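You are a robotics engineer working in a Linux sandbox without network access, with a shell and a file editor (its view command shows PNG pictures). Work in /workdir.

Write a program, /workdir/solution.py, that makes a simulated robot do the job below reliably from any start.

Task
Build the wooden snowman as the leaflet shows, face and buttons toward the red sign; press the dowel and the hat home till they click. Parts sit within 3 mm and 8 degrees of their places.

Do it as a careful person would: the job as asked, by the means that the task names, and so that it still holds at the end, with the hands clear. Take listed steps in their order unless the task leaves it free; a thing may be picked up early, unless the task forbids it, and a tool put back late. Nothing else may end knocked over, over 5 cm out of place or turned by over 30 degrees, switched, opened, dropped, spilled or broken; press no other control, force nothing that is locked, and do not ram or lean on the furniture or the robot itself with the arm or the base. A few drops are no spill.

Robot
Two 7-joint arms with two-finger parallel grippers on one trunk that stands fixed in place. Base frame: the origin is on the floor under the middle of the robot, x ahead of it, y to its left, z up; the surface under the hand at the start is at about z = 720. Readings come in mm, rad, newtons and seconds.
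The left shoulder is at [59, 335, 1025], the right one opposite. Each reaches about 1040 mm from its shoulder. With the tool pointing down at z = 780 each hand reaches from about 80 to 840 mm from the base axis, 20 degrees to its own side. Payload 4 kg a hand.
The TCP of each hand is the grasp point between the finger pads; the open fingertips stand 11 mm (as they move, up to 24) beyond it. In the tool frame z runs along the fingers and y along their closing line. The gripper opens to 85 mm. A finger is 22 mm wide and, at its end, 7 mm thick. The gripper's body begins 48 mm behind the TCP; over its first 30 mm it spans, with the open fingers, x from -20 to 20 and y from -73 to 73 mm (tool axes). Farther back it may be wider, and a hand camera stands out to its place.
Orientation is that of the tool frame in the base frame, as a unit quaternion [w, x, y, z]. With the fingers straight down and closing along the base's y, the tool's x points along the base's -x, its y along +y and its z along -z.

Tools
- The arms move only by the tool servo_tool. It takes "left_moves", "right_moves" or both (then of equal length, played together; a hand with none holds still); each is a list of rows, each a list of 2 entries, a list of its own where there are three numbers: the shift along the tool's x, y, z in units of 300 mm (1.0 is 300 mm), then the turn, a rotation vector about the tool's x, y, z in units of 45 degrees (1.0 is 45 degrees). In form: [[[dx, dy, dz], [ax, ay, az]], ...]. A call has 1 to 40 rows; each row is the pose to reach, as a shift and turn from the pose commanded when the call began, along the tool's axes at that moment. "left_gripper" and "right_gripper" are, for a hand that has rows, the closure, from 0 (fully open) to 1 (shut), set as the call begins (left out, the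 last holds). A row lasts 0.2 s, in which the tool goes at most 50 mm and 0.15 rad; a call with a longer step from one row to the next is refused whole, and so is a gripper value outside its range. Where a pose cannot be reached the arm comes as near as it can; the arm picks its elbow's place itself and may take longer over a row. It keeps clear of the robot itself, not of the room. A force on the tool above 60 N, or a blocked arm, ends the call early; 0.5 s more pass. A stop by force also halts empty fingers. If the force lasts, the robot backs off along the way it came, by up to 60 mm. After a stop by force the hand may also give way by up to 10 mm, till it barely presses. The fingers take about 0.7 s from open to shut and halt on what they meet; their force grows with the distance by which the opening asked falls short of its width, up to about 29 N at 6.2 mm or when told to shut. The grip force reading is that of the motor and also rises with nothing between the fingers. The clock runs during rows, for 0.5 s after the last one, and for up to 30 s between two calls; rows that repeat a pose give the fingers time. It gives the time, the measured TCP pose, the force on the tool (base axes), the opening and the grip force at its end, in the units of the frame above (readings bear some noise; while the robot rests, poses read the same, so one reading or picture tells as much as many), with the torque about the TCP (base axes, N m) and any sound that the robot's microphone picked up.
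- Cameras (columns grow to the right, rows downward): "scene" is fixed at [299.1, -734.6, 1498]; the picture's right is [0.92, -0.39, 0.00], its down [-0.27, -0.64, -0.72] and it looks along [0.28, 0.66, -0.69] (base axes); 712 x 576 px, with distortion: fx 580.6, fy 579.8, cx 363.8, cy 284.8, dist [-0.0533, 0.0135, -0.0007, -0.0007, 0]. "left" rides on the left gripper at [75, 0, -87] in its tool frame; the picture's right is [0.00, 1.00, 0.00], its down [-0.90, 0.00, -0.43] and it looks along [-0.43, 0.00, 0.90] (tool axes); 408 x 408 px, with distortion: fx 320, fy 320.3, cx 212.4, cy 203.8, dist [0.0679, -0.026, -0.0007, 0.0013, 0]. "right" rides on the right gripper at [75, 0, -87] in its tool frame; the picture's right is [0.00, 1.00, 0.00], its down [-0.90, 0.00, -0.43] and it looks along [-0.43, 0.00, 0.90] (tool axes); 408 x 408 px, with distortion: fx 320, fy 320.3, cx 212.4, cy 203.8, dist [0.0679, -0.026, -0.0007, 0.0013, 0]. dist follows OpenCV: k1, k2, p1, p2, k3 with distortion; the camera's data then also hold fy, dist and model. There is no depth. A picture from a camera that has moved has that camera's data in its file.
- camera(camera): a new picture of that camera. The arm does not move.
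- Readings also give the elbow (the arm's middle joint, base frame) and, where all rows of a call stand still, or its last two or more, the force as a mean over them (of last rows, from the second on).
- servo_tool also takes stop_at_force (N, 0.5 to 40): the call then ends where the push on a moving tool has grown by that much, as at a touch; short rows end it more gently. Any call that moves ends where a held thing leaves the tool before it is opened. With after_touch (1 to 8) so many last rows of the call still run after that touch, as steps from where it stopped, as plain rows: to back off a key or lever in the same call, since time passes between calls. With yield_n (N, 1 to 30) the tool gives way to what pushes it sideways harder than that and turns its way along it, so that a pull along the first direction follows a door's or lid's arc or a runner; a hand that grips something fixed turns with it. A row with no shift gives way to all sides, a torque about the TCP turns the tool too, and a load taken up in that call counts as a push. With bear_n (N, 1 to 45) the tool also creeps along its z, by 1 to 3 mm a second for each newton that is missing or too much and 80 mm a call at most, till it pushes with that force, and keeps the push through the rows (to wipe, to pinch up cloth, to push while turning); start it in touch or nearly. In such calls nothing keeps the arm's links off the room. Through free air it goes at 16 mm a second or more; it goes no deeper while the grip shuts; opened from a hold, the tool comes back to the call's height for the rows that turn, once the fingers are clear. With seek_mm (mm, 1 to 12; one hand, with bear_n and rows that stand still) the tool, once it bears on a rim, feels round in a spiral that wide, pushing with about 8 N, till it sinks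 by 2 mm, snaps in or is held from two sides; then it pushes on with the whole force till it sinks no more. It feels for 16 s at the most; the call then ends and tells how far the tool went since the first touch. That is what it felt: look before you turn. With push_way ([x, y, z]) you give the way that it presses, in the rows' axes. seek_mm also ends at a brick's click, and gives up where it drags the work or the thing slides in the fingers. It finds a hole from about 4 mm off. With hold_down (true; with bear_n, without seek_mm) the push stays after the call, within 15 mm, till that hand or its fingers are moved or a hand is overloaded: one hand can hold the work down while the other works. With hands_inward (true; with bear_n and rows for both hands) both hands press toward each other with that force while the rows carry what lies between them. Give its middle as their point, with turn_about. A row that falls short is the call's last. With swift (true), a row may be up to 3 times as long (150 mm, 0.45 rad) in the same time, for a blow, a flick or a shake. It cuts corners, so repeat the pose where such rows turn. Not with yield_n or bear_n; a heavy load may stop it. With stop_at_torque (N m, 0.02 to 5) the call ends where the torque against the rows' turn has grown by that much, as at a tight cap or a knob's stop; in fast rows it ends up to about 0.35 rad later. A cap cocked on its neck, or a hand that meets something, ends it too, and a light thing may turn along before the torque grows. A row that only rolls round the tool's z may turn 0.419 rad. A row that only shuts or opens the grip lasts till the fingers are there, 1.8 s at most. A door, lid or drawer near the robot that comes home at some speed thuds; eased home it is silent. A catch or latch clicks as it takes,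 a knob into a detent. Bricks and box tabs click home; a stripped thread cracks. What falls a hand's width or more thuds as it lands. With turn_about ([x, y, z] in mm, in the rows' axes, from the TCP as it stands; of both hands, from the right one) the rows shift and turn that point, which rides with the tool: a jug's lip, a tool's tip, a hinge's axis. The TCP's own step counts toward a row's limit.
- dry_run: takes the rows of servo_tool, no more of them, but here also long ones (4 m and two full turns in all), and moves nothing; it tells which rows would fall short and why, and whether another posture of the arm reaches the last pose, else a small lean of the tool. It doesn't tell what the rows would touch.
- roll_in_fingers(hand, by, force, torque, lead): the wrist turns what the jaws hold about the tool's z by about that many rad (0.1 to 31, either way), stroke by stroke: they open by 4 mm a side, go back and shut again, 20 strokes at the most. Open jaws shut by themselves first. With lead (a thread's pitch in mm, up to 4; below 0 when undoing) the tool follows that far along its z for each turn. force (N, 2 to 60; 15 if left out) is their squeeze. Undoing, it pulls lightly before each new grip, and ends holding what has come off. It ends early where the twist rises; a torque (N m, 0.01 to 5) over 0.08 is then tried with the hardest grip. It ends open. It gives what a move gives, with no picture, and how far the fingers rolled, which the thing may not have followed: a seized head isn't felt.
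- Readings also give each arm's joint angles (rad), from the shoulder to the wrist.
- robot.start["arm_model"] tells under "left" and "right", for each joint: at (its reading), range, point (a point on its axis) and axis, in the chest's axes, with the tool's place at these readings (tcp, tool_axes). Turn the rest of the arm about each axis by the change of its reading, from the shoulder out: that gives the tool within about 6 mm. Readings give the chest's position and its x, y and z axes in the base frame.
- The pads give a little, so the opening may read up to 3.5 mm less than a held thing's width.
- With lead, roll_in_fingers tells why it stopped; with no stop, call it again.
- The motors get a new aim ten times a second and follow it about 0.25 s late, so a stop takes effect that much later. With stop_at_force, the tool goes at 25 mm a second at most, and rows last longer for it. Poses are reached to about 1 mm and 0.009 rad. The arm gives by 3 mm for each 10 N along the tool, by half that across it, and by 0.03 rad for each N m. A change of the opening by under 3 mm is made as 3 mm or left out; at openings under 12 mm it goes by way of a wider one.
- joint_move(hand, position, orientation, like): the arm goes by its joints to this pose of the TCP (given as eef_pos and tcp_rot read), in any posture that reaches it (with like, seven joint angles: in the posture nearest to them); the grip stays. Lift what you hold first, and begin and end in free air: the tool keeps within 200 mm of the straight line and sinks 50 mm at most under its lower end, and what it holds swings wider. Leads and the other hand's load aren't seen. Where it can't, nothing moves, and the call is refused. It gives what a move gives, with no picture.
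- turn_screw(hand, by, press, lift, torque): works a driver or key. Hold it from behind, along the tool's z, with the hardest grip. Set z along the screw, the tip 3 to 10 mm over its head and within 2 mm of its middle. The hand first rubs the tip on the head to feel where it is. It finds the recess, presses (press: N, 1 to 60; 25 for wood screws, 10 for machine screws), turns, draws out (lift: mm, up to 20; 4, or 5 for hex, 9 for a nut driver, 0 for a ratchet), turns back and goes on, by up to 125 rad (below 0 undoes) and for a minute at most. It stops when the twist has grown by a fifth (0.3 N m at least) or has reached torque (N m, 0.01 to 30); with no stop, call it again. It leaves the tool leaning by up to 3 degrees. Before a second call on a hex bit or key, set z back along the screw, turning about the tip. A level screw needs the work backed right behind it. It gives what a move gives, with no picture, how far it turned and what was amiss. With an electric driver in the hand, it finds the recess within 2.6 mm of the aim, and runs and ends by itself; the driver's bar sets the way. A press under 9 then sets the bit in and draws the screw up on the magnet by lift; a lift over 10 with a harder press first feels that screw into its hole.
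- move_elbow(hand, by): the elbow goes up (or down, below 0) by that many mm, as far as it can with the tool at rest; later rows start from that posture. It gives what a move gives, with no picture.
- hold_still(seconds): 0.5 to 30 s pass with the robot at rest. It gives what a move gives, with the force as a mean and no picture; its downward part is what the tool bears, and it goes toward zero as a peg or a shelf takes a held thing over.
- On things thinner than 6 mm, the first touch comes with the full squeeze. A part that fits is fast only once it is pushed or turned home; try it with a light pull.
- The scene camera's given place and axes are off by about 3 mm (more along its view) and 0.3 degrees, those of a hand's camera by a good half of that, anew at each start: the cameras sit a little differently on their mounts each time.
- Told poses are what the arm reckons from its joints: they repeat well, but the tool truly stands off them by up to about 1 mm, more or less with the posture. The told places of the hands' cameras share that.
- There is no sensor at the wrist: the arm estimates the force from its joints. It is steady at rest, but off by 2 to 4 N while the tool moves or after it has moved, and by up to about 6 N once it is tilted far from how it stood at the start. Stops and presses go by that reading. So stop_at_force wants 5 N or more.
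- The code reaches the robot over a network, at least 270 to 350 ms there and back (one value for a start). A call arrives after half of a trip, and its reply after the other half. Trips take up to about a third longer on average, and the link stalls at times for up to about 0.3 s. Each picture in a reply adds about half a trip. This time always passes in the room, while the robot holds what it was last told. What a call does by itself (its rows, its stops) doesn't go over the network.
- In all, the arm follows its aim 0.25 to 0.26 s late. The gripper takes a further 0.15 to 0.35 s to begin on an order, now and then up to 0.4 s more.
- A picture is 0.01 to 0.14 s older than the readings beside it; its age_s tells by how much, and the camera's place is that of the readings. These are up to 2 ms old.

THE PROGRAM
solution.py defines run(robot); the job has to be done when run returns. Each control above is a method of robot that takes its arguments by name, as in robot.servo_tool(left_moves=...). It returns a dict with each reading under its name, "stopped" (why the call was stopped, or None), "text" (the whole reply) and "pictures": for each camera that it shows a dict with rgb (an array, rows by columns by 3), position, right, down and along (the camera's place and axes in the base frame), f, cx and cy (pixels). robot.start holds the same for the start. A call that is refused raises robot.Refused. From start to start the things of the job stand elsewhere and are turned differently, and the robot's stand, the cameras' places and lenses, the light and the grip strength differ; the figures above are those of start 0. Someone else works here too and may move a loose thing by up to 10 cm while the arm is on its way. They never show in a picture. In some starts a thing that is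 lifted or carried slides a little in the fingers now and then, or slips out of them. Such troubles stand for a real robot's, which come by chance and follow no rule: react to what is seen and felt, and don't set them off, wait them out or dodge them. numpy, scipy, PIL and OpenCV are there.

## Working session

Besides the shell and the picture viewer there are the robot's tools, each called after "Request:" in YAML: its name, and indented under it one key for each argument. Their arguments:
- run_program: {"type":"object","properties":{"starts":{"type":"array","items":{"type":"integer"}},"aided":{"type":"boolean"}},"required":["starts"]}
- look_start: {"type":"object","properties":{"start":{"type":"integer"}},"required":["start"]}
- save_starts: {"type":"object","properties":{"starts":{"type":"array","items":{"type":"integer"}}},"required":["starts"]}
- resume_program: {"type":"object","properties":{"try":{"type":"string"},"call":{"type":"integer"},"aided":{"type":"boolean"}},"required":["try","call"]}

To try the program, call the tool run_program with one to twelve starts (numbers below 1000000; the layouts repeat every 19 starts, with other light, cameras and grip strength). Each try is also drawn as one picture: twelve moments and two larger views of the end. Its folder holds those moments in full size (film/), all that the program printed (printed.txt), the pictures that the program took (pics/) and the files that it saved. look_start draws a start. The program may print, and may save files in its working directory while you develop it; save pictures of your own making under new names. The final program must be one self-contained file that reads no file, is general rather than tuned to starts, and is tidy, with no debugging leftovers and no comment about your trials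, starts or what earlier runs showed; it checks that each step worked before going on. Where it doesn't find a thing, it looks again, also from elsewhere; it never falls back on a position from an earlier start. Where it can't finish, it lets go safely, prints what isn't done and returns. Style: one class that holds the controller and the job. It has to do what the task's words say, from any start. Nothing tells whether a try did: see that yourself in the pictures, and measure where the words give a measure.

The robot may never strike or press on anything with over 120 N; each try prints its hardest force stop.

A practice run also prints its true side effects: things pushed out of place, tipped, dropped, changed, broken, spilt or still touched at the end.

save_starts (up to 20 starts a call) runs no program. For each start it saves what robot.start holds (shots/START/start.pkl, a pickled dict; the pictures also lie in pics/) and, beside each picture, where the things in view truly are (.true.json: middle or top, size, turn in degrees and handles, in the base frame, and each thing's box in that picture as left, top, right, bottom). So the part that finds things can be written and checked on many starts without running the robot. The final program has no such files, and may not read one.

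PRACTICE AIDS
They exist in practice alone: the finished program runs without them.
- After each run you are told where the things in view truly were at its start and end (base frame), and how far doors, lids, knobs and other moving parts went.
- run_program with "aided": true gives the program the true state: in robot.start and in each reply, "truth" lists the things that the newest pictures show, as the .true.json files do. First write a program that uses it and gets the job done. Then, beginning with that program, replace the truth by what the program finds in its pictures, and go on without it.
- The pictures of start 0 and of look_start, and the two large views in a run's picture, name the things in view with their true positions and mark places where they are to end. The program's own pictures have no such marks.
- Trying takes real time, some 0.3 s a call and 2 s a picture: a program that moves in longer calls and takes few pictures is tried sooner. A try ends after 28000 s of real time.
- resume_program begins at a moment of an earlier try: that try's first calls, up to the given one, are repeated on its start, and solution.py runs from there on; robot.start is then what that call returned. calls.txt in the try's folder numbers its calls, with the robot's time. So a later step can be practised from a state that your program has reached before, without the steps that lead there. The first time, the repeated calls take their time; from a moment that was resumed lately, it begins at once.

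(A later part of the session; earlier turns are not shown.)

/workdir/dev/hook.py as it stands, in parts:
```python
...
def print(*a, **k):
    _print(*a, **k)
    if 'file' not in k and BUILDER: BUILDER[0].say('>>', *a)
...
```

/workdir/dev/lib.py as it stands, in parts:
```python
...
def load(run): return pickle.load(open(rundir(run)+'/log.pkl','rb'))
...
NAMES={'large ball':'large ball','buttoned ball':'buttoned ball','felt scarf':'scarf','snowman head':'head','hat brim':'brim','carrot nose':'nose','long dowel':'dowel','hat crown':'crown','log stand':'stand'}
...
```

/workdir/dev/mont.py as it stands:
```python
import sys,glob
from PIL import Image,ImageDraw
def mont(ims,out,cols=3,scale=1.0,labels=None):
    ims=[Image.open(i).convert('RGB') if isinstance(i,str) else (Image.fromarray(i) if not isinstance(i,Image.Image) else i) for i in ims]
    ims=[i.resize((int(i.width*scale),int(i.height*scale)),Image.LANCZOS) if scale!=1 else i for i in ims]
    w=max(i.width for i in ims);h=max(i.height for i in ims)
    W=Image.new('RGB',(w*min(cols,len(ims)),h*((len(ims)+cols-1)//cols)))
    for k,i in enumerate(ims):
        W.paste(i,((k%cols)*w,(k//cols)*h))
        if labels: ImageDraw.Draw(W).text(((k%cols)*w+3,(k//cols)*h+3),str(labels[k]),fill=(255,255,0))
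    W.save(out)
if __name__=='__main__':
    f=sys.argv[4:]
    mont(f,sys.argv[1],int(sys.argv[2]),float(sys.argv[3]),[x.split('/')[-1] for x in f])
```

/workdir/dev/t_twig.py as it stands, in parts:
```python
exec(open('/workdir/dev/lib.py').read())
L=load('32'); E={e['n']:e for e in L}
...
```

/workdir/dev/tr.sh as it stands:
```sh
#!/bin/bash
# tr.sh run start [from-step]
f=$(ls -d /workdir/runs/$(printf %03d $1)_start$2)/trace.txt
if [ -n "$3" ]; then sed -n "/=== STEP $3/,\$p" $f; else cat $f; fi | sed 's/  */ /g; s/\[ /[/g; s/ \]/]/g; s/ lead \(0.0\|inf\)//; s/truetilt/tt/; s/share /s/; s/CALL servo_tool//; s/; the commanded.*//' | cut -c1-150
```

Request:
run_program:
  starts: [19,20,22,24,27,34]
  aided: true

```text
start 19: the program ran to its end; ended at 1567 s after 725 calls; force stops 0; side effects: none; picture: runs/039_start19/film.png
truly, at the start (base frame, mm): large ball middle [694.0, 38.0, 749.0], turned -54.0 degrees; buttoned ball middle [582.0, -268.0, 745.0], turned 175.0 degrees; felt scarf middle [468.0, 360.0, 730.0], turned 104.0 degrees; snowman head middle [505.0, 144.0, 742.0], turned -152.0 degrees; hat brim middle [655.0, -285.0, 737.0], turned -90.0 degrees; carrot nose middle [535.0, 205.0, 742.0], turned 180.0 degrees; twig arm middle [515.0, 297.0, 742.0], turned 90.0 degrees; twig arm middle [525.0, -397.0, 742.0], turned -90.0 degrees; long dowel middle [665.0, -185.0, 804.0], turned 180.0 degrees; hat crown middle [599.0, -403.0, 739.0], turned -66.0 degrees; log stand middle [595.0, -65.0, 743.0], turned -90.0 degrees; snowman project board middle [575.0, -65.0, 738.0], turned -90.0 degrees; snowman leaflet middle [869.0, -136.0, 853.0], turned -95.0 degrees
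truly, at the end (base frame, mm): large ball middle [595.0, -64.0, 769.0], turned 100.0 degrees; buttoned ball middle [595.0, -64.0, 811.0], turned -95.0 degrees; felt scarf middle [600.0, -62.0, 834.0], turned -95.0 degrees; snowman head middle [595.0, -64.0, 854.0], turned -95.0 degrees; hat brim middle [595.0, -64.0, 872.0], turned -64.0 degrees; carrot nose middle [568.0, -62.0, 854.0], turned 175.0 degrees; twig arm middle [598.0, -28.0, 828.0], turned 85.0 degrees; twig arm middle [592.0, -101.0, 828.0], turned -94.0 degrees; hat crown middle [595.0, -65.0, 888.0], turned -66.0 degrees
large ball: the large ball slipped out of the fingers
head: the head slipped out of the fingers
head: there is no free way to the snowman with the head
   REFUSED joint_move it found no way there; nothing moved
right twig: the right twig slipped out of the fingers
buttoned ball: no hand can get there
buttoned ball: no hand can get there
buttoned ball: no hand can get there
buttoned ball: no hand can get there
buttoned ball: no hand can get there
buttoned ball: no hand can get there
buttoned ball: no hand can get there
Not done: buttoned ball

start 20: the program ran to its end; ended at 1293 s after 589 calls; force stops 0; side effects: none; picture: runs/039_start20/film.png
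truly, at the start (base frame, mm): large ball middle [644.0, 58.0, 749.0], turned -107.0 degrees; buttoned ball middle [434.0, -125.0, 745.0], turned -71.0 degrees; felt scarf middle [665.0, 297.0, 730.0], turned 118.0 degrees; snowman head middle [472.0, 55.0, 742.0], turned 160.0 degrees; hat brim middle [655.0, -285.0, 737.0], turned -90.0 degrees; carrot nose middle [535.0, 205.0, 742.0], turned 180.0 degrees; twig arm middle [515.0, 297.0, 742.0], turned 90.0 degrees; twig arm middle [525.0, -397.0, 742.0], turned -90.0 degrees; long dowel middle [665.0, -185.0, 804.0], turned 180.0 degrees; hat crown middle [671.0, -455.0, 739.0], turned -57.0 degrees; log stand middle [595.0, -65.0, 743.0], turned -90.0 degrees; snowman project board middle [575.0, -65.0, 738.0], turned -90.0 degrees; snowman leaflet middle [865.0, -42.0, 853.0], turned -89.0 degrees
truly, at the end (base frame, mm): large ball middle [596.0, -66.0, 769.0], turned -77.0 degrees; buttoned ball middle [596.0, -67.0, 811.0], turned -92.0 degrees; felt scarf middle [601.0, -64.0, 834.0], turned -92.0 degrees; snowman head middle [596.0, -67.0, 854.0], turned -92.0 degrees; hat brim middle [596.0, -66.0, 872.0], turned 118.0 degrees; carrot nose middle [569.0, -66.0, 855.0], turned 178.0 degrees; twig arm middle [597.0, -30.0, 828.0], turned 89.0 degrees; twig arm middle [595.0, -104.0, 828.0], turned -92.0 degrees; hat crown middle [596.0, -67.0, 888.0], turned -176.0 degrees
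nose: the head is not where it was
buttoned ball: no hand can get there
buttoned ball: no hand can get there
buttoned ball: no hand can get there
buttoned ball: no hand can get there
buttoned ball: no hand can get there
buttoned ball: no hand can get there
buttoned ball: no hand can get there
Not done: buttoned ball

start 22: the program ran to its end; ended at 1106 s after 473 calls; force stops 0; side effects: none; picture: runs/039_start22/film.png
truly, at the start (base frame, mm): large ball middle [751.0, -166.0, 749.0], turned 151.0 degrees; buttoned ball middle [600.0, -241.0, 745.0], turned -43.0 degrees; felt scarf middle [647.0, 137.0, 730.0], turned -34.0 degrees; snowman head middle [414.0, 115.0, 736.0], turned -108.0 degrees; hat brim middle [705.0, -335.0, 737.0], turned -90.0 degrees; carrot nose middle [585.0, 155.0, 742.0], turned 180.0 degrees; twig arm middle [565.0, 247.0, 742.0], turned 90.0 degrees; twig arm middle [575.0, -447.0, 742.0], turned -90.0 degrees; long dowel middle [715.0, -235.0, 804.0], turned 180.0 degrees; hat crown middle [661.0, -474.0, 739.0], turned -120.0 degrees; log stand middle [645.0, -115.0, 743.0], turned -90.0 degrees; snowman project board middle [625.0, -115.0, 738.0], turned -90.0 degrees
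truly, at the end (base frame, mm): large ball middle [645.0, -115.0, 769.0], turned -149.0 degrees; buttoned ball middle [646.0, -115.0, 811.0], turned -90.0 degrees; felt scarf middle [650.0, -113.0, 834.0], turned -89.0 degrees; snowman head middle [535.0, -242.0, 745.0], turned -154.0 degrees; hat brim middle [705.0, -335.0, 737.0], turned -90.0 degrees; carrot nose middle [585.0, 155.0, 742.0], turned 180.0 degrees; twig arm middle [565.0, 247.0, 742.0], turned 90.0 degrees; twig arm middle [575.0, -447.0, 742.0], turned -90.0 degrees; long dowel middle [646.0, -115.0, 810.0], turned 29.0 degrees; hat crown middle [661.0, -474.0, 739.0], turned -120.0 degrees
scarf: the dowel is not where it was
head: cannot make out how the head lies
head: cannot make out how the head lies
head: cannot make out how the head lies
head: cannot make out how the head lies
head: cannot make out how the head lies
head: cannot make out how the head lies
Not done: head, brim, crown, nose, left twig, right twig

start 24: the program ran to its end; ended at 1217 s after 584 calls; force stops 0; side effects: none; picture: runs/039_start24/film.png
truly, at the start (base frame, mm): large ball middle [810.0, 264.0, 743.0], turned -13.0 degrees; buttoned ball middle [482.0, -224.0, 745.0], turned -154.0 degrees; felt scarf middle [434.0, 329.0, 730.0], turned 45.0 degrees; snowman head middle [479.0, 104.0, 742.0], turned -127.0 degrees; hat brim middle [655.0, -285.0, 737.0], turned -90.0 degrees; carrot nose middle [535.0, 205.0, 742.0], turned 180.0 degrees; twig arm middle [515.0, 297.0, 742.0], turned 90.0 degrees; twig arm middle [525.0, -397.0, 742.0], turned -90.0 degrees; long dowel middle [665.0, -185.0, 804.0], turned 180.0 degrees; hat crown middle [668.0, -395.0, 739.0], turned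 -151.0 degrees; log stand middle [595.0, -65.0, 743.0], turned -90.0 degrees; snowman project board middle [575.0, -65.0, 738.0], turned -90.0 degrees; snowman leaflet middle [868.0, -130.0, 853.0], turned -96.0 degrees
truly, at the end (base frame, mm): large ball middle [595.0, -64.0, 769.0], turned -76.0 degrees; buttoned ball middle [595.0, -65.0, 811.0], turned -93.0 degrees; felt scarf middle [600.0, -63.0, 834.0], turned -93.0 degrees; snowman head middle [595.0, -65.0, 854.0], turned -91.0 degrees; hat brim middle [595.0, -65.0, 872.0], turned 58.0 degrees; carrot nose middle [568.0, -65.0, 854.0], turned 180.0 degrees; twig arm middle [597.0, -28.0, 828.0], turned 87.0 degrees; twig arm middle [594.0, -102.0, 828.0], turned -92.0 degrees; hat crown middle [595.0, -65.0, 888.0], turned -149.0 degrees
buttoned ball: no hand can get there
buttoned ball: no hand can get there
buttoned ball: no hand can get there
buttoned ball: no hand can get there
buttoned ball: no hand can get there
buttoned ball: no hand can get there
buttoned ball: no hand can get there
Not done: buttoned ball

start 27: the program ran to its end; ended at 1234 s after 577 calls; force stops 0; side effects: none; picture: runs/039_start27/film.png
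truly, at the start (base frame, mm): large ball middle [616.0, 158.0, 749.0], turned 70.0 degrees; buttoned ball middle [586.0, -317.0, 745.0], turned 147.0 degrees; felt scarf middle [546.0, 300.0, 730.0], turned -92.0 degrees; snowman head middle [433.0, -216.0, 742.0], turned -113.0 degrees; hat brim middle [655.0, -285.0, 737.0], turned -90.0 degrees; carrot nose middle [535.0, 205.0, 742.0], turned 180.0 degrees; twig arm middle [515.0, 297.0, 742.0], turned 90.0 degrees; twig arm middle [525.0, -397.0, 742.0], turned -90.0 degrees; long dowel middle [665.0, -185.0, 804.0], turned 180.0 degrees; hat crown middle [631.0, -396.0, 739.0], turned -169.0 degrees; log stand middle [595.0, -65.0, 743.0], turned -90.0 degrees; snowman project board middle [575.0, -65.0, 738.0], turned -90.0 degrees; snowman leaflet middle [869.0, -80.0, 853.0], turned -91.0 degrees
truly, at the end (base frame, mm): large ball middle [598.0, -65.0, 769.0], turned 129.0 degrees; buttoned ball middle [598.0, -64.0, 811.0], turned -89.0 degrees; felt scarf middle [602.0, -62.0, 834.0], turned -86.0 degrees; snowman head middle [598.0, -65.0, 854.0], turned -84.0 degrees; hat brim middle [598.0, -65.0, 872.0], turned -55.0 degrees; carrot nose middle [571.0, -67.0, 854.0], turned -174.0 degrees; twig arm middle [597.0, -27.0, 827.0], turned 91.0 degrees; twig arm middle [599.0, -101.0, 828.0], turned -88.0 degrees; hat crown middle [598.0, -64.0, 888.0], turned 133.0 degrees
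The snowman is built.

start 34: the program ran to its end; ended at 1130 s after 465 calls; force stops 0; side effects: none; picture: runs/039_start34/film.png
truly, at the start (base frame, mm): large ball middle [647.0, 185.0, 749.0], turned -19.0 degrees; buttoned ball middle [566.0, -180.0, 745.0], turned -157.0 degrees; felt scarf middle [420.0, 322.0, 728.0], turned -43.0 degrees; snowman head middle [365.0, 238.0, 736.0], turned 7.0 degrees; hat brim middle [655.0, -235.0, 737.0], turned -90.0 degrees; carrot nose middle [535.0, 255.0, 742.0], turned 180.0 degrees; twig arm middle [515.0, 347.0, 742.0], turned 90.0 degrees; twig arm middle [525.0, -347.0, 742.0], turned -90.0 degrees; long dowel middle [665.0, -135.0, 804.0], turned 180.0 degrees; hat crown middle [664.0, -398.0, 739.0], turned -166.0 degrees; log stand middle [595.0, -15.0, 743.0], turned -90.0 degrees; snowman project board middle [575.0, -15.0, 738.0], turned -90.0 degrees; snowman leaflet middle [862.0, -54.0, 853.0], turned -84.0 degrees
truly, at the end (base frame, mm): large ball middle [595.0, -15.0, 769.0], turned 41.0 degrees; buttoned ball middle [595.0, -16.0, 811.0], turned -90.0 degrees; felt scarf middle [600.0, -14.0, 834.0], turned -92.0 degrees; snowman head middle [498.0, -185.0, 745.0], turned 45.0 degrees; hat brim middle [655.0, -235.0, 737.0], turned -90.0 degrees; carrot nose middle [535.0, 255.0, 742.0], turned 180.0 degrees; twig arm middle [515.0, 347.0, 742.0], turned 90.0 degrees; twig arm middle [525.0, -347.0, 742.0], turned -90.0 degrees; long dowel middle [596.0, -16.0, 810.0], turned 0.0 degrees; hat crown middle [664.0, -398.0, 739.0], turned -166.0 degrees
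head: cannot make out how the head lies
head: cannot make out how the head lies
head: cannot make out how the head lies
head: cannot make out how the head lies
head: cannot make out how the head lies
head: cannot make out how the head lies
Not done: head, brim, crown, nose, left twig, right twig
```

```bash
cd /workdir; dev/tr.sh 39 22 head | head -50; echo; dev/tr.sh 39 34 head | head -36
```

```text
[227 459s] === STEP head
[229 463s] inspect head l 1 [415.2 115.7 737.1] az -18.3 tilt 178.1 s0.92 lead 1.0 err [1.2 0.7 1.1] yaw 179.7 tt 180
[231 466s] inspect head l 2 [414.3 115.1 736.] az -18.0 tilt 177.2 s0.92 lead 2.6 err [0.3 0.1 -0.] yaw -180.0 tt 180
[231 466s] PLAN head right cost 24 pick az -3 tilt 30 camaz 177 put az 115 tilt 60 camaz 118 [540. -240. 745.] yaw -155 grip [0. 0. 12.1]
[234 491s] take head r 1 [414.5 115.9 736.] az -18.0 tilt 180.0 s1.00 err [0.5 0.9 -0.] yaw -180.0 tt 180
[241 506s] see_load head r 1 [540.4 -240.3 769.] az -154.6 tilt 90.0 s1.00 err [0.4 -0.3 -1.] yaw 89.4 tt 90
[250 520s] inspect head r 1 [535.8 -242.1 745.2] az -148.4 tilt 100.1 s0.90 err [0.8 -0.1 0.2] yaw 95.6 tt 92
[252 525s] inspect head r 2 [535.2 -241.8 744.6] az -34.8 tilt 99.7 s0.87 err [0.2 0.2 -0.4] yaw -150.8 tt 92
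[254 531s] inspect head r 3 [535.2 -241.8 744.4] az -34.8 tilt 100.4 s0.86 err [0.2 0.2 -0.6] yaw -150.8 tt 92
[256 535s] inspect head r 4 [535.2 -241.9 744.4] az -35.1 tilt 100.7 s0.84 err [0.2 0.1 -0.6] yaw -151.1 tt 92
[258 540s] inspect head r 5 [535.2 -241.9 744.5] az -149.0 tilt 92.4 s0.95 err [0.2 0.1 -0.5] yaw 95.0 tt 92
[262 548s] inspect head r 1 [646.3 -116.9 855.8] az 175.7 tilt 0.0 s0.25 err [111.3 125.1 110.8] yaw 59.7 tt 92
[273 575s] inspect head r 1 [535.1 -242.3 744.5] az -150.6 tilt 84.3 s0.93 err [0.1 -0.3 -0.5] yaw 93.4 tt 92
[275 582s] inspect head r 2 [534.8 -241.7 744.1] az 10.8 tilt 81.2 s0.86 err [-0.2 0.3 -0.9] yaw -105.2 tt 92
[277 588s] inspect head r 3 [534.7 -241.9 744.4] az 9.0 tilt 81.3 s0.86 err [-0.3 0.1 -0.6] yaw -107.0 tt 92
[279 592s] inspect head r 4 [534.8 -242. 744.5] az -134.2 tilt 82.5 s0.89 err [-0.2 0. -0.5] yaw 109.8 tt 92
[281 598s] inspect head r 5 [534.8 -241.9 744.4] az 18.1 tilt 92.9 s0.97 err [-0.2 0.1 -0.6] yaw -97.9 tt 92
[281 598s] >> head: cannot make out how the head lies
[285 604s] inspect head r 1 [535.1 -241.8 744.2] az 26.5 tilt 90.5 s1.00 err [0.1 0.2 -0.8] yaw -89.5 tt 92
[287 610s] inspect head r 2 [534.7 -241.7 744.6] az -154.0 tilt 89.9 s1.00 err [-0.3 0.3 -0.4] yaw 90.0 tt 92
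[289 615s] inspect head r 3 [534.8 -241.8 744.6] az -152.6 tilt 89.5 s1.00 err [-0.2 0.2 -0.4] yaw 91.4 tt 92
[291 620s] inspect head r 4 [534.8 -241.9 744.6] az -139.5 tilt 91.6 s0.96 err [-0.2 0.1 -0.4] yaw 104.5 tt 92
[293 624s] inspect head r 5 [534.8 -242. 744.6] az -149.4 tilt 92.4 s1.00 err [-0.2 0. -0.4] yaw 94.6 tt 92
[297 635s] inspect head r 1 [645.1 -117.4 856.6] az 169.0 tilt 0.0 s0.27 err [110.1 124.6 111.6] yaw 53.0 tt 92
[308 661s] inspect head r 1 [534.8 -242. 744.1] az -43.5 tilt 84.4 s0.93 err [-0.2 0. -0.9] yaw -159.5 tt 92
[310 664s] inspect head r 2 [534.8 -242.2 744.4] az -10.7 tilt 96.7 s0.88 lead 0.1 err [-0.2 -0.2 -0.6] yaw -126.7 tt 92
[312 668s] inspect head r 3 [534.9 -242.2 744.5] az -148.3 tilt 93.7 s1.00 err [-0.1 -0.2 -0.5] yaw 95.7 tt 92
[314 673s] inspect head r 4 [535. -242.1 744.6] az -148.3 tilt 93.3 s1.00 err [-0. -0.1 -0.4] yaw 95.7 tt 92
[317 684s] inspect head r 5 [535. -242.1 744.6] az -149.4 tilt 92.9 s0.99 err [-0. -0.1 -0.4] yaw 94.6 tt 92
[317 684s] >> head: cannot make out how the head lies
[321 693s] inspect head r 1 [534.8 -242.6 744.6] az -145.3 tilt 83.2 s0.90 err [-0.2 -0.6 -0.4] yaw 98.7 tt 92
[323 700s] inspect head r 2 [534.9 -242. 744.3] az -148.1 tilt 85.3 s0.96 err [-0.1 -0. -0.7] yaw 95.9 tt 92
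[326 710s] inspect head r 3 [534.8 -242. 744.5] az -150.7 tilt 91.9 s0.96 err [-0.2 -0. -0.5] yaw 93.3 tt 92
[329 719s] inspect head r 4 [534.7 -242.1 744.7] az -151.8 tilt 91.3 s0.97 err [-0.3 -0.1 -0.3] yaw 92.2 tt 92
[333 734s] inspect head r 5 [534.8 -242.1 744.6] az -149.0 tilt 92.4 s0.93 err [-0.2 -0.1 -0.4] yaw 95.0 tt 92
[337 745s] inspect head r 1 [647. -117.1 855.2] az 169.3 tilt 0.0 s0.28 err [112. 124.9 110.2] yaw 53.3 tt 92
[348 772s] inspect head r 1 [534.8 -242.1 744.] az 8.6 tilt 84.3 s0.93 err [-0.2 -0.1 -1.] yaw -107.4 tt 92
[350 776s] inspect head r 2 [534.8 -242.1 744.2] az -56.6 tilt 97.6 s0.87 lead 0.1 err [-0.2 -0.1 -0.8] yaw -172.6 tt 92
[352 780s] inspect head r 3 [534.9 -242.3 744.3] az -54.1 tilt 94.3 s1.00 err [-0.1 -0.3 -0.7] yaw -170.1 tt 92
[354 784s] inspect head r 4 [535. -242.2 744.5] az -145.9 tilt 85.6 s0.99 lead 0.1 err [0. -0.2 -0.5] yaw 98.1 tt 92
[356 789s] inspect head r 5 [535.1 -242.2 744.6] az -142.2 tilt 82.3 s0.85 lead 0.1 err [0.1 -0.2 -0.4] yaw 101.8 tt 92
[356 789s] >> head: cannot make out how the head lies
[360 798s] inspect head r 1 [535. -241.9 744.1] az -155.3 tilt 90.6 s1.00 err [0. 0.1 -0.9] yaw 88.7 tt 92
[362 803s] inspect head r 2 [535. -241.8 744.3] az -151.7 tilt 90.8 s1.00 err [0. 0.2 -0.7] yaw 92.3 tt 92
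[364 811s] inspect head r 3 [534.9 -241.9 744.3] az -150.8 tilt 91.5 s0.97 err [-0.1 0.1 -0.7] yaw 93.2 tt 92
[366 816s] inspect head r 4 [534.9 -242. 744.4] az -121.8 tilt 91.3 s0.99 lead 0.1 err [-0.1 0. -0.6] yaw 122.2 tt 92
[368 821s] inspect head r 5 [534.8 -242.1 744.4] az -149.0 tilt 92.4 s0.99 err [-0.2 -0.1 -0.6] yaw 95.0 tt 92
[372 830s] inspect head r 1 [637.4 -126.6 855.5] az 93.7 tilt 179.8 s0.41 lead 0.4 err [102.4 115.4 110.5] yaw -22.3 tt 92
[375 838s] inspect head r 2 [645.1 -116. 856.] az -179.6 tilt 0.0 s0.27 err [110.1 126. 111.] yaw 64.4 tt 92
[385 861s] inspect head r 1 [535. -242.3 744.4] az -123.1 tilt 84.0 s0.91 err [-0. -0.3 -0.6] yaw 120.9 tt 92

[199 407s] === STEP head
[201 411s] inspect head l 1 [365.1 238.1 736.5] az 98.0 tilt 177.9 s0.94 lead 0.5 err [0.1 0.1 0.5] yaw -179.0 tt 180
[204 421s] inspect head l 2 [364.8 237.9 736.2] az 96.9 tilt 178.1 s0.93 lead 2.5 err [-0.2 -0.1 0.2] yaw 179.9 tt 180
[204 421s] PLAN head left cost 24 pick az 82 tilt 30 camaz -98 put az -44 tilt 60 camaz -35 [500. -180. 745.] yaw -132 grip [0. 0. 12.1]
[207 442s] take head l 1 [364.6 237.7 736.] az 96.9 tilt 180.0 s0.80 err [-0.4 -0.3 -0.] yaw 179.9 tt 180
[216 463s] see_load head l 1 [499.8 -180.2 769.2] az -133.8 tilt 90.7 s1.00 err [-0.2 -0.2 0.2] yaw -91.8 tt 90
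[225 476s] inspect head r 1 [497.9 -185.9 745.4] az -120.6 tilt 87.6 s0.83 err [-0.1 -0.9 0.4] yaw -75.6 tt 92
[228 486s] inspect head r 2 [497.3 -185.6 744.8] az -130.8 tilt 89.5 s0.91 err [-0.7 -0.6 -0.2] yaw -85.8 tt 92
[233 506s] inspect head r 3 [497.3 -185.3 744.8] az 47.2 tilt 87.8 s0.98 err [-0.7 -0.3 -0.2] yaw 92.2 tt 92
[235 512s] inspect head r 4 [497.3 -185.2 744.7] az 49.7 tilt 87.5 s0.98 err [-0.7 -0.2 -0.3] yaw 94.7 tt 92
[237 516s] inspect head r 5 [497.4 -185.2 744.7] az 50.7 tilt 92.2 s0.94 err [-0.6 -0.2 -0.3] yaw 95.7 tt 92
[241 524s] inspect head r 1 [597.7 -16.8 855.1] az 175.6 tilt 0.0 s0.28 err [99.7 168.2 110.1] yaw -139.4 tt 92
[252 551s] inspect head r 1 [497.1 -184.9 744.7] az -119.2 tilt 88.5 s0.84 err [-0.9 0.1 -0.3] yaw -74.2 tt 92
[254 558s] inspect head r 2 [497.2 -185.1 744.9] az -135.6 tilt 90.3 s0.99 err [-0.8 -0.1 -0.1] yaw -90.6 tt 92
[257 568s] inspect head r 3 [497.2 -185.4 745.1] az 46.6 tilt 91.9 s0.95 err [-0.8 -0.4 0.1] yaw 91.6 tt 92
[259 573s] inspect head r 4 [497.3 -185.3 744.9] az -143.6 tilt 91.9 s0.96 err [-0.7 -0.3 -0.1] yaw -98.6 tt 92
[261 577s] inspect head r 5 [497.3 -185.3 744.9] az 58.0 tilt 93.0 s0.94 err [-0.7 -0.3 -0.1] yaw 103.0 tt 92
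[261 577s] >> head: cannot make out how the head lies
[266 588s] inspect head r 1 [497.9 -185.1 744.7] az -138.9 tilt 93.1 s0.99 err [-0.1 -0.1 -0.3] yaw -93.9 tt 92
[268 591s] inspect head r 2 [497.9 -185.3 744.5] az 45.5 tilt 87.0 s0.99 err [-0.1 -0.3 -0.5] yaw 90.5 tt 92
[270 598s] inspect head r 3 [497.6 -185.2 744.8] az -148.2 tilt 87.0 s0.99 err [-0.4 -0.2 -0.2] yaw -103.2 tt 92
[273 607s] inspect head r 4 [497.7 -185.2 744.8] az 48.7 tilt 88.3 s0.98 err [-0.3 -0.2 -0.2] yaw 93.7 tt 92
[275 613s] inspect head r 5 [497.6 -185.1 744.8] az -136.2 tilt 89.4 s0.90 err [-0.4 -0.1 -0.2] yaw -91.2 tt 92
[280 625s] inspect head r 1 [597.4 -16.7 855.4] az 174.6 tilt 0.0 s0.26 err [99.4 168.3 110.4] yaw -140.4 tt 92
[291 652s] inspect head r 1 [497.5 -185.4 745.3] az 52.9 tilt 88.1 s0.82 err [-0.5 -0.4 0.3] yaw 97.9 tt 92
[294 661s] inspect head r 2 [497.4 -185.1 744.9] az -114.8 tilt 87.4 s0.83 err [-0.6 -0.1 -0.1] yaw -69.8 tt 92
[297 670s] inspect head r 3 [497.4 -185.2 744.9] az -132.6 tilt 90.0 s0.89 err [-0.6 -0.2 -0.1] yaw -87.6 tt 92
[301 686s] inspect head r 4 [497.4 -185.2 744.9] az 50.3 tilt 87.8 s0.93 err [-0.6 -0.2 -0.1] yaw 95.3 tt 92
[303 690s] inspect head r 5 [497.4 -185.2 744.9] az 52.0 tilt 86.8 s0.95 err [-0.6 -0.2 -0.1] yaw 97.0 tt 92
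[303 690s] >> head: cannot make out how the head lies
[307 697s] inspect head r 1 [497.1 -184.9 745.] az -149.4 tilt 85.5 s1.00 err [-0.9 0.1 0.] yaw -104.4 tt 92
[309 702s] inspect head r 2 [497.4 -185.2 744.8] az -152.7 tilt 85.4 s0.92 err [-0.6 -0.2 -0.2] yaw -107.7 tt 92
[311 708s] inspect head r 3 [497.4 -185.3 744.7] az -151.8 tilt 85.7 s0.95 err [-0.6 -0.3 -0.3] yaw -106.8 tt 92
[315 722s] inspect head r 4 [497.3 -185.2 745.] az 52.2 tilt 86.7 s0.90 err [-0.7 -0.2 -0.] yaw 97.2 tt 92
[317 726s] inspect head r 5 [497.3 -185.2 744.8] az -140.1 tilt 86.3 s0.91 err [-0.7 -0.2 -0.2] yaw -95.1 tt 92
[321 736s] inspect head r 1 [596.2 -16.3 855.2] az 176.9 tilt 0.0 s0.26 err [98.2 168.7 110.2] yaw -138.1 tt 92
```

```bash
cd /workdir && dev/tr.sh 39 19 | grep -v "^\S* \S* sight stand" | cut -c1-135 | sed -n '1,200p' | grep -n ">>\|===\|CALL\|PLAN\|heard\|REFUSED" | cut -c1-140
```

```text
1:[28 75s] === STEP dowel
4:[32 82s] PLAN dowel right cost 5 pick az 102 tilt 0 camaz 105 put az -75 tilt 0 camaz -75 [595. -65. 810.] yaw 180 grip [-0. -0. 78.7]
11:[82 166s]  None ['heard: snap']
15:[88 178s] === DONE dowel
16:[88 178s] === STEP large ball
19:[92 188s] PLAN large ball left cost 25 pick az -75 tilt 60 camaz -75 put az -15 tilt 60 camaz -15 [595. -65. 769.] yaw 60 grip [-0. 0. 
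22:[100 205s] >> large ball: the large ball slipped out of the fingers
27:[142 314s] PLAN large ball left cost 25 pick az -16 tilt 60 camaz -16 put az -15 tilt 60 camaz -15 [594. -65. 769.] yaw -0 grip [-0. 0.
35:[172 383s] === DONE large ball
36:[172 383s] === STEP buttoned ball
39:[178 402s] PLAN buttoned ball right cost 15 pick az -35 tilt 30 camaz -35 put az 60 tilt 30 camaz 60 [595. -64. 811.] yaw 180 grip [0. 
47:[207 457s] === DONE buttoned ball
48:[207 457s] === STEP scarf
53:[225 504s] PLAN scarf left cost 28 pick az 83 tilt 0 camaz -161 put az 5 tilt 0 camaz 5 [595. -64. 834.] yaw -180 grip [-0. 0. 19.6]
62:[258 567s] === DONE scarf
63:[258 567s] === STEP head
66:[262 576s] PLAN head right cost 12 pick az -134 tilt 0 camaz -152 put az -90 tilt 0 camaz -90 [595. -64. 854.] yaw 180 grip [0. 0. 11.1
69:[271 600s] >> head: the head slipped out of the fingers
75:[296 658s] PLAN head right cost 250 pick az 151 tilt 31 camaz 159 put az 45 tilt 90 camaz -135 [595. -64. 854.] yaw -120 grip [0. -0. 1
77:[304 680s] >> head: there is no free way to the snowman with the head
83:[324 722s] PLAN head left cost 80 pick az 152 tilt 31 camaz -22 put az -15 tilt 90 camaz 36 [595. -64. 854.] yaw -180 grip [0. 0. 11.1]
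85:[333 738s] >> REFUSED joint_move it found no way there; nothing moved
95:[373 816s] === DONE head
96:[373 816s] === STEP brim
99:[377 824s] PLAN brim right cost 14 pick az -2 tilt 0 camaz -105 put az -75 tilt 0 camaz -75 [595. -63. 872.] yaw 30 grip [-0. 0. 11.2]
107:[404 874s] === DONE brim
108:[404 874s] === STEP crown
111:[408 881s] PLAN crown right cost 23 pick az 90 tilt 0 camaz -90 put az -90 tilt 0 camaz -90 [595. -64. 888.] yaw -0 grip [0. 0. 12.]
116:[431 918s]  None ['heard: snap']
120:[438 932s] === DONE crown
121:[438 932s] === STEP nose
124:[442 939s] PLAN nose right cost 67 pick az 0 tilt 45 camaz -180 put az -0 tilt 45 camaz 180 [500. 80. 731.] yaw 0 grip [12.1 0. 17.3]
129:[466 996s] PLAN nose right cost 30 pick az 0 tilt 5 camaz -180 put az 84 tilt 60 camaz 175 [568. -62. 854.] yaw -90 grip [-8.8 0. 21.9]
143:[526 1132s] === DONE nose
144:[526 1132s] === STEP left twig
147:[530 1140s] PLAN left twig left cost 26 pick az -90 tilt 62 camaz -90 put az -90 tilt 37 camaz -90 [596. -27. 828.] yaw -90 grip [-8. 0
158:[575 1233s] === DONE left twig
159:[575 1233s] === STEP right twig
162:[579 1242s] PLAN right twig right cost 23 pick az 90 tilt 62 camaz 90 put az 88 tilt 38 camaz 88 [595. -100. 828.] yaw 87 grip [-8. 0. 
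165:[588 1260s] >> right twig: the right twig slipped out of the fingers
170:[610 1314s] PLAN right twig right cost 25 pick az 89 tilt 62 camaz 89 put az 88 tilt 38 camaz 88 [594. -101. 828.] yaw 88 grip [-8. 0. 
184:[667 1441s] === DONE right twig
185:[669 1444s] === STEP buttoned ball
187:[671 1448s] >> buttoned ball: no hand can get there
189:[675 1453s] >> buttoned ball: no hand can get there
191:[679 1458s] >> buttoned ball: no hand can get there
193:[683 1464s] >> buttoned ball: no hand can get there
195:[687 1469s] >> buttoned ball: no hand can get there
197:[691 1474s] >> buttoned ball: no hand can get there
199:[695 1480s] >> buttoned ball: no hand can get there
200:[695 1480s] === FAILED buttoned ball
```

```bash
cd /workdir && dev/tr.sh 39 27 head | grep -v "see_load\|take " | sed -n '1,200p' | cut -c1-125 | grep -v "brim\|crown l\|crown r" | head -90
```

```text
[197 404s] === STEP head
[199 408s] inspect head r 1 [432.7 -215.6 741.] az 136.0 tilt 1.4 s1.00 err [-0.3 0.4 -1.] yaw -21.0 tt 0
[201 413s] inspect head r 2 [433.5 -216.1 741.9] az 158.4 tilt 0.3 s0.94 lead 1.0 err [0.5 -0.1 -0.1] yaw 1.4 tt 0
[203 418s] inspect head r 3 [433.5 -216.3 741.9] az 158.2 tilt 0.1 s0.91 lead 3.5 err [0.5 -0.3 -0.1] yaw 1.2 tt 0
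[203 418s] PLAN head right cost 12 pick az -92 tilt 0 camaz 83 put az 107 tilt 0 camaz 107 [599. -65. 854.] yaw -178 grip [0.
[212 437s] sight stand r 1 [597.9 -64.6 736.] az -177.9 tilt 0.0 s1.00 err [0.9 0.4 0.] yaw 0.1 tt 0
[212 437s] sight dowel r 1 [598. -64.6 810.] az -0.1 tilt 0.5 s1.00 err [0. -0.6 0.] yaw 28.9 tt 0
[221 449s] pushed head short -0.4 clicks 1
[225 455s] pushed head short -50.0 clicks 1
[231 467s] inspect head r 1 [598.3 -65.2 853.9] az -178.7 tilt 0.3 s0.90 lead 4.2 err [1.3 -0.2 -0.1] yaw -0.7 tt 0
[233 472s] inspect head r 2 [597.5 -65.3 854.4] az -178.8 tilt 0.3 s0.89 lead 5.9 err [0.5 -0.3 0.4] yaw -0.8 tt 0
[233 472s] === DONE head
[247 503s] sight stand r 1 [598.8 -65.1 736.] az -178.2 tilt 0.0 s1.00 err [1.8 -0.1 0.] yaw -0.2 tt 0
[247 503s] sight dowel r 1 [598. -65.5 810.] az -0.2 tilt 0.3 s0.82 err [1. -0.5 0.] yaw 28.8 tt 0
[265 534s] === STEP crown
[278 565s] sight stand r 1 [598. -64.5 736.] az -178.2 tilt 0.0 s1.00 err [0. 0.5 0.] yaw -0.2 tt 0
[278 565s] sight dowel r 1 [598.8 -64.9 810.] az -0.0 tilt 0.3 s1.00 err [0.8 0.1 -0.] yaw 29.0 tt 0
[287 578s] pushed crown short 0.1 clicks 1
[291 581s]  None ['heard: snap']
[292 584s] pushed crown short -12.2 clicks 2
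[298 595s] === DONE crown
[298 595s] === STEP nose
[300 599s] inspect nose l 1 [535.7 204.1 742.5] az 179.1 tilt 90.3 s0.99 err [0.7 -0.9 0.5] yaw 0.4 tt 0
[302 602s] inspect nose l 2 [536.2 204.6 743.5] az 57.3 tilt 89.7 s0.98 err [1.2 -0.4 1.5] yaw 0.0 tt 0
[302 602s] PLAN nose right cost 67 pick az 0 tilt 45 camaz -180 put az -0 tilt 45 camaz 180 [500. 80. 731.] yaw 0 grip [12.1 
[323 650s] inspect nose l 1 [499.5 79.6 731.6] az 161.6 tilt 90.5 s1.00 err [0.5 -0.4 0.6] yaw 0.1 tt 0
[325 654s] inspect nose l 2 [499.5 79.7 731.9] az -73.8 tilt 90.0 s1.00 err [0.5 -0.3 0.9] yaw -0.1 tt 0
[325 654s] PLAN nose right cost 30 pick az -0 tilt 5 camaz 180 put az 85 tilt 60 camaz 177 [570. -65. 854.] yaw -89 grip [-8.
[337 688s] sight stand r 1 [598.8 -64.6 736.] az -178.2 tilt 0.0 s1.00 err [0.8 0.4 0.] yaw -0.2 tt 0
[337 688s] sight head r 1 [599.4 -63.7 854.1] az -179.1 tilt 0.6 s0.87 err [1.4 1.3 0.1] yaw -1.1 tt 0
[340 695s] watch head l 1 [597.7 -63.8 854.1] az -179.1 tilt 0.5 s0.84 err [-0.3 1.2 0.1] yaw -1.1 tt 0
[353 717s] pushed crown short 0.5 clicks 2
[361 727s] pushed nose short -3.8 clicks 2
[369 737s] pushed nose short -4.4 clicks 2
[376 746s] pushed nose short -6.6 clicks 2
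[379 750s] pushed nose short -13.9 clicks 2
[386 764s] inspect nose r 1 [572.8 -64.3 854.8] az -14.0 tilt 88.5 s0.98 err [1.8 0.7 0.8] yaw 0.2 tt 60
[390 778s] inspect nose r 2 [572.1 -65.1 855.2] az -37.0 tilt 88.7 s0.95 err [1.1 -0.1 1.2] yaw 0.1 tt 60
[395 796s] pushed nose short 65.6 clicks 2
[399 803s] inspect nose r 1 [572.5 -62.5 853.2] az -19.8 tilt 88.8 s0.98 err [1.5 2.5 -0.8] yaw -1.2 tt 60
[403 815s] inspect nose r 2 [572.9 -65.5 854.6] az -18.8 tilt 88.8 s0.93 err [1.9 -0.5 0.6] yaw -0.5 tt 60
[403 815s] === DONE nose
[403 815s] === STEP left twig
[405 820s] inspect left twig l 1 [515.8 297.7 742.4] az -30.0 tilt 89.3 s0.79 err [0.8 0.7 0.4] yaw -0.1 tt 0
[407 824s] inspect left twig l 2 [515.6 297.2 741.9] az 7.8 tilt 90.1 s0.89 err [0.6 0.2 -0.1] yaw 0.1 tt 0
[407 824s] PLAN left twig left cost 23 pick az -90 tilt 62 camaz -90 put az -91 tilt 37 camaz -91 [599. -27. 828.] yaw -91 gr
[416 844s] sight stand l 1 [598.4 -64.8 736.] az -178.2 tilt 0.0 s1.00 err [0.4 0.2 -0.] yaw -0.2 tt 0
[416 844s] sight buttoned ball l 1 [598.8 -64.4 811.] az 177.3 tilt 0.4 s0.99 err [0.8 -0.4 0.] yaw 0.3 tt 0
[419 852s] watch buttoned ball r 1 [598.8 -64.5 812.2] az 177.3 tilt 0.8 s0.91 err [0.8 -0.5 1.2] yaw 0.3 tt 0
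[429 878s] pushed crown short 1.7 clicks 2
[435 885s] pushed left twig short -6.4 clicks 2
[442 894s] pushed left twig short -15.6 clicks 2
[449 910s] inspect left twig r 1 [601.1 -28.2 828.3] az -95.2 tilt 65.1 s0.95 err [-0.9 0.8 1.3] yaw 1.3 tt 24
[453 918s] inspect left twig r 2 [602.5 -28.8 827.6] az -93.5 tilt 65.3 s0.95 err [0.5 0.2 0.6] yaw 0.6 tt 24
[453 918s] === DONE left twig
[453 918s] === STEP right twig
[455 922s] inspect right twig r 1 [525. -398.6 741.7] az -61.4 tilt 90.2 s0.87 err [0. -1.6 -0.3] yaw -0.3 tt 0
[457 928s] inspect right twig r 2 [525. -398.3 741.7] az -34.7 tilt 90.2 s0.89 err [0. -1.3 -0.3] yaw -0.3 tt 0
[457 928s] PLAN right twig right cost 25 pick az 90 tilt 62 camaz 90 put az 87 tilt 38 camaz 87 [597. -101. 827.] yaw 87 grip
[466 947s] sight stand r 1 [599.4 -64.8 736.] az -178.2 tilt 0.0 s1.00 err [1.4 0.2 0.] yaw -0.2 tt 0
[466 947s] sight buttoned ball r 1 [598.9 -64.8 811.] az 173.5 tilt 0.1 s0.98 err [1.9 0.2 0.] yaw 0.5 tt 0
[471 965s] watch buttoned ball l 1 [598.8 -65. 809.7] az 173.5 tilt 0.1 s0.91 err [1.8 -0. -1.3] yaw 0.5 tt 0
[486 998s] pushed crown short 0.7 clicks 2
[492 1006s] pushed right twig short -6.6 clicks 2
[497 1012s] pushed right twig short -14.2 clicks 2
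[503 1023s] inspect right twig r 1 [594.5 -101.8 828.4] az 83.8 tilt 65.8 s0.97 err [0.5 -0.8 1.4] yaw 0.0 tt 24
[507 1035s] inspect right twig r 2 [593.9 -101.6 828.2] az 82.6 tilt 65.8 s0.91 err [-0.1 -0.6 1.2] yaw 0.3 tt 24
[512 1054s] pushed twigs short -1.1 clicks 2
[515 1061s] inspect right twig r 1 [595.3 -100.4 828.9] az 84.9 tilt 67.5 s1.00 err [1.3 0.6 0.9] yaw 0.4 tt 25
[519 1074s] inspect right twig r 2 [593.2 -101.8 828.6] az 84.5 tilt 65.8 s0.79 err [-0.8 -0.8 0.6] yaw 4.7 tt 25
[519 1074s] === DONE right twig
[521 1077s] === STEP buttoned ball
[523 1080s] inspect buttoned ball r 1 [598.4 -65. 810.7] az 174.5 tilt 0.1 s0.90 lead 2.0 err [0.4 -1. -0.3] yaw -0.5 tt 0
[527 1093s] inspect buttoned ball r 2 [599.2 -64.9 810.8] az 174.8 tilt 1.2 s0.74 lead 2.5 err [1.2 -0.9 -0.2] yaw -0.2 tt 0
[527 1093s] PLAN buttoned ball right cost 66 pick az 100 tilt 90 camaz -171 put az 107 tilt 90 camaz 158 [599. -66. 811.] yaw
[540 1125s] inspect buttoned ball r 1 [599.4 -64.9 810.7] az -179.1 tilt 0.2 s0.88 lead 2.1 err [1.4 -0.9 -0.3] yaw -0.1 tt 0
[544 1138s] inspect buttoned ball r 2 [599.4 -64.7 811.4] az -178.6 tilt 1.5 s0.70 lead 2.5 err [1.4 -0.7 0.4] yaw 0.4 tt 0
[544 1138s] === DONE buttoned ball
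[544 1138s] === STEP head
[548 1151s] inspect head r 1 [598.7 -65.8 854.4] az -174.8 tilt 0.5 s0.84 lead 1.6 err [0.7 -0.8 0.4] yaw -0.8 tt 0
[551 1161s] inspect head r 2 [598.9 -65.8 854.4] az -174.2 tilt 0.5 s0.85 lead 3.0 err [0.9 -0.8 0.4] yaw -0.2 tt 0
[551 1161s] === DONE head
[551 1161s] === STEP crown
[557 1177s] === DONE crown
[557 1177s] === STEP nose
[559 1182s] inspect nose r 1 [571.5 -65.6 854.4] az -5.9 tilt 88.7 s1.00 err [0.5 1.4 0.4] yaw -2.5 tt 60
[563 1193s] inspect nose r 2 [571.4 -66.9 855.] az 4.9 tilt 87.9 s0.96 err [0.4 0.1 1.] yaw -0.5 tt 60
[563 1193s] === DONE nose
[563 1193s] === STEP left twig
[565 1196s] inspect left twig r 1 [602.1 -29.6 826.] az -91.0 tilt 66.1 s0.94 err [5.1 -2.6 -1.] yaw -3.5 tt 24
```

```bash
cd /workdir && cat > dev/yaws.py <<'E'
# yaws.py run:start : true yaws and places as the job goes on (only changes)
exec(open('/workdir/dev/lib.py').read())
L=load(sys.argv[1]); last={}
for e in L:
    out=[]
    for t in e['truth'] or []:
        n=NAMES.get(t['name'])
        if n in ('stand','buttoned ball','scarf','head','crown') and (n=='stand' or t['centre'][2]>790):
            v=(t['centre'][0],t['centre'][1],t['yaw'] if n!='crown' else 0)
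            if n not in last or abs(np.subtract(v,last[n])).max()>1.5: out.append(f"{n} {v[0]:.0f},{v[1]:.0f} y{v[2]:.0f}"); last[n]=v
    if out: print(e['n'],e['tag'],[f[0] for f in e['fits']][:1],'|',' | '.join(out))
E
for s in 19 20 24 27; do echo == $s; python dev/yaws.py 39:$s; done
```

```text
== 19
3 overview [] | stand 595,-65 y-90
187 sight ['buttoned ball'] | buttoned ball 582,-102 y-90
203 find_stand [] | buttoned ball 596,-64 y-90
236 sight ['scarf'] | scarf 575,-50 y-90
246 insert ['scarf'] | scarf 600,-61 y-91
337 sight ['head'] | head 595,-64 y-94
349 sight ['head'] | head 593,-63 y-91
369 find_stand [] | head 595,-63 y-91
417 sight ['crown'] | crown 595,-52 y0
436 inspect ['crown'] | crown 595,-64 y0
509 inspect ['nose'] | buttoned ball 596,-64 y-93 | scarf 601,-62 y-93 | head 596,-64 y-93
573 inspect ['left twig'] | buttoned ball 595,-65 y-96 | scarf 600,-63 y-96 | head 595,-65 y-96 | crown 596,-66 y0
653 inspect ['right twig'] | crown 594,-65 y0
== 20
3 overview [] | stand 595,-65 y-90
143 sight ['buttoned ball'] | buttoned ball 594,-28 y-90
160 find_stand [] | buttoned ball 596,-65 y-90
179 sight ['scarf'] | scarf 574,-74 y-89
189 insert ['scarf'] | scarf 601,-62 y-89
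215 sight ['head'] | head 572,-65 y-89
231 find_stand [] | head 597,-65 y-89
281 sight ['crown'] | crown 609,-64 y0
300 inspect ['crown'] | crown 596,-66 y0
406 inspect ['nose'] | head 597,-65 y-91
419 inspect ['nose'] | scarf 600,-63 y-91
530 inspect ['right twig'] | buttoned ball 596,-67 y-92 | head 596,-67 y-92
== 24
3 overview [] | stand 595,-65 y-90
158 sight ['buttoned ball'] | buttoned ball 557,-79 y-91
176 find_stand [] | buttoned ball 596,-64 y-91
195 sight ['scarf'] | scarf 610,-39 y-90
205 insert ['scarf'] | scarf 601,-61 y-90
215 find_stand [] | scarf 600,-62 y-92
233 sight ['head'] | head 607,-63 y-91
249 find_stand [] | head 596,-64 y-91
297 sight ['crown'] | crown 595,-52 y0
316 inspect ['crown'] | crown 595,-65 y0
389 inspect ['nose'] | buttoned ball 595,-65 y-93
== 27
3 overview [] | stand 595,-65 y-90
121 inspect ['large ball'] | stand 597,-65 y-88
139 sight ['buttoned ball'] | buttoned ball 558,-77 y-90
155 find_stand [] | buttoned ball 598,-64 y-91
173 sight ['scarf'] | scarf 576,-73 y-89
183 insert ['scarf'] | scarf 602,-61 y-88
212 sight ['head'] | head 598,-76 y-88
229 find_stand [] | head 597,-65 y-88
278 sight ['crown'] | crown 585,-65 y0
296 inspect ['crown'] | crown 598,-65 y0
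386 inspect ['nose'] | buttoned ball 598,-64 y-94 | scarf 603,-62 y-90 | head 599,-64 y-88
449 inspect ['left twig'] | buttoned ball 597,-65 y-97 | scarf 602,-63 y-94 | head 597,-65 y-92
503 inspect ['right twig'] | buttoned ball 597,-64 y-95 | scarf 602,-62 y-92
540 inspect ['buttoned ball'] | buttoned ball 598,-64 y-89 | scarf 602,-62 y-86 | head 598,-65 y-84
```

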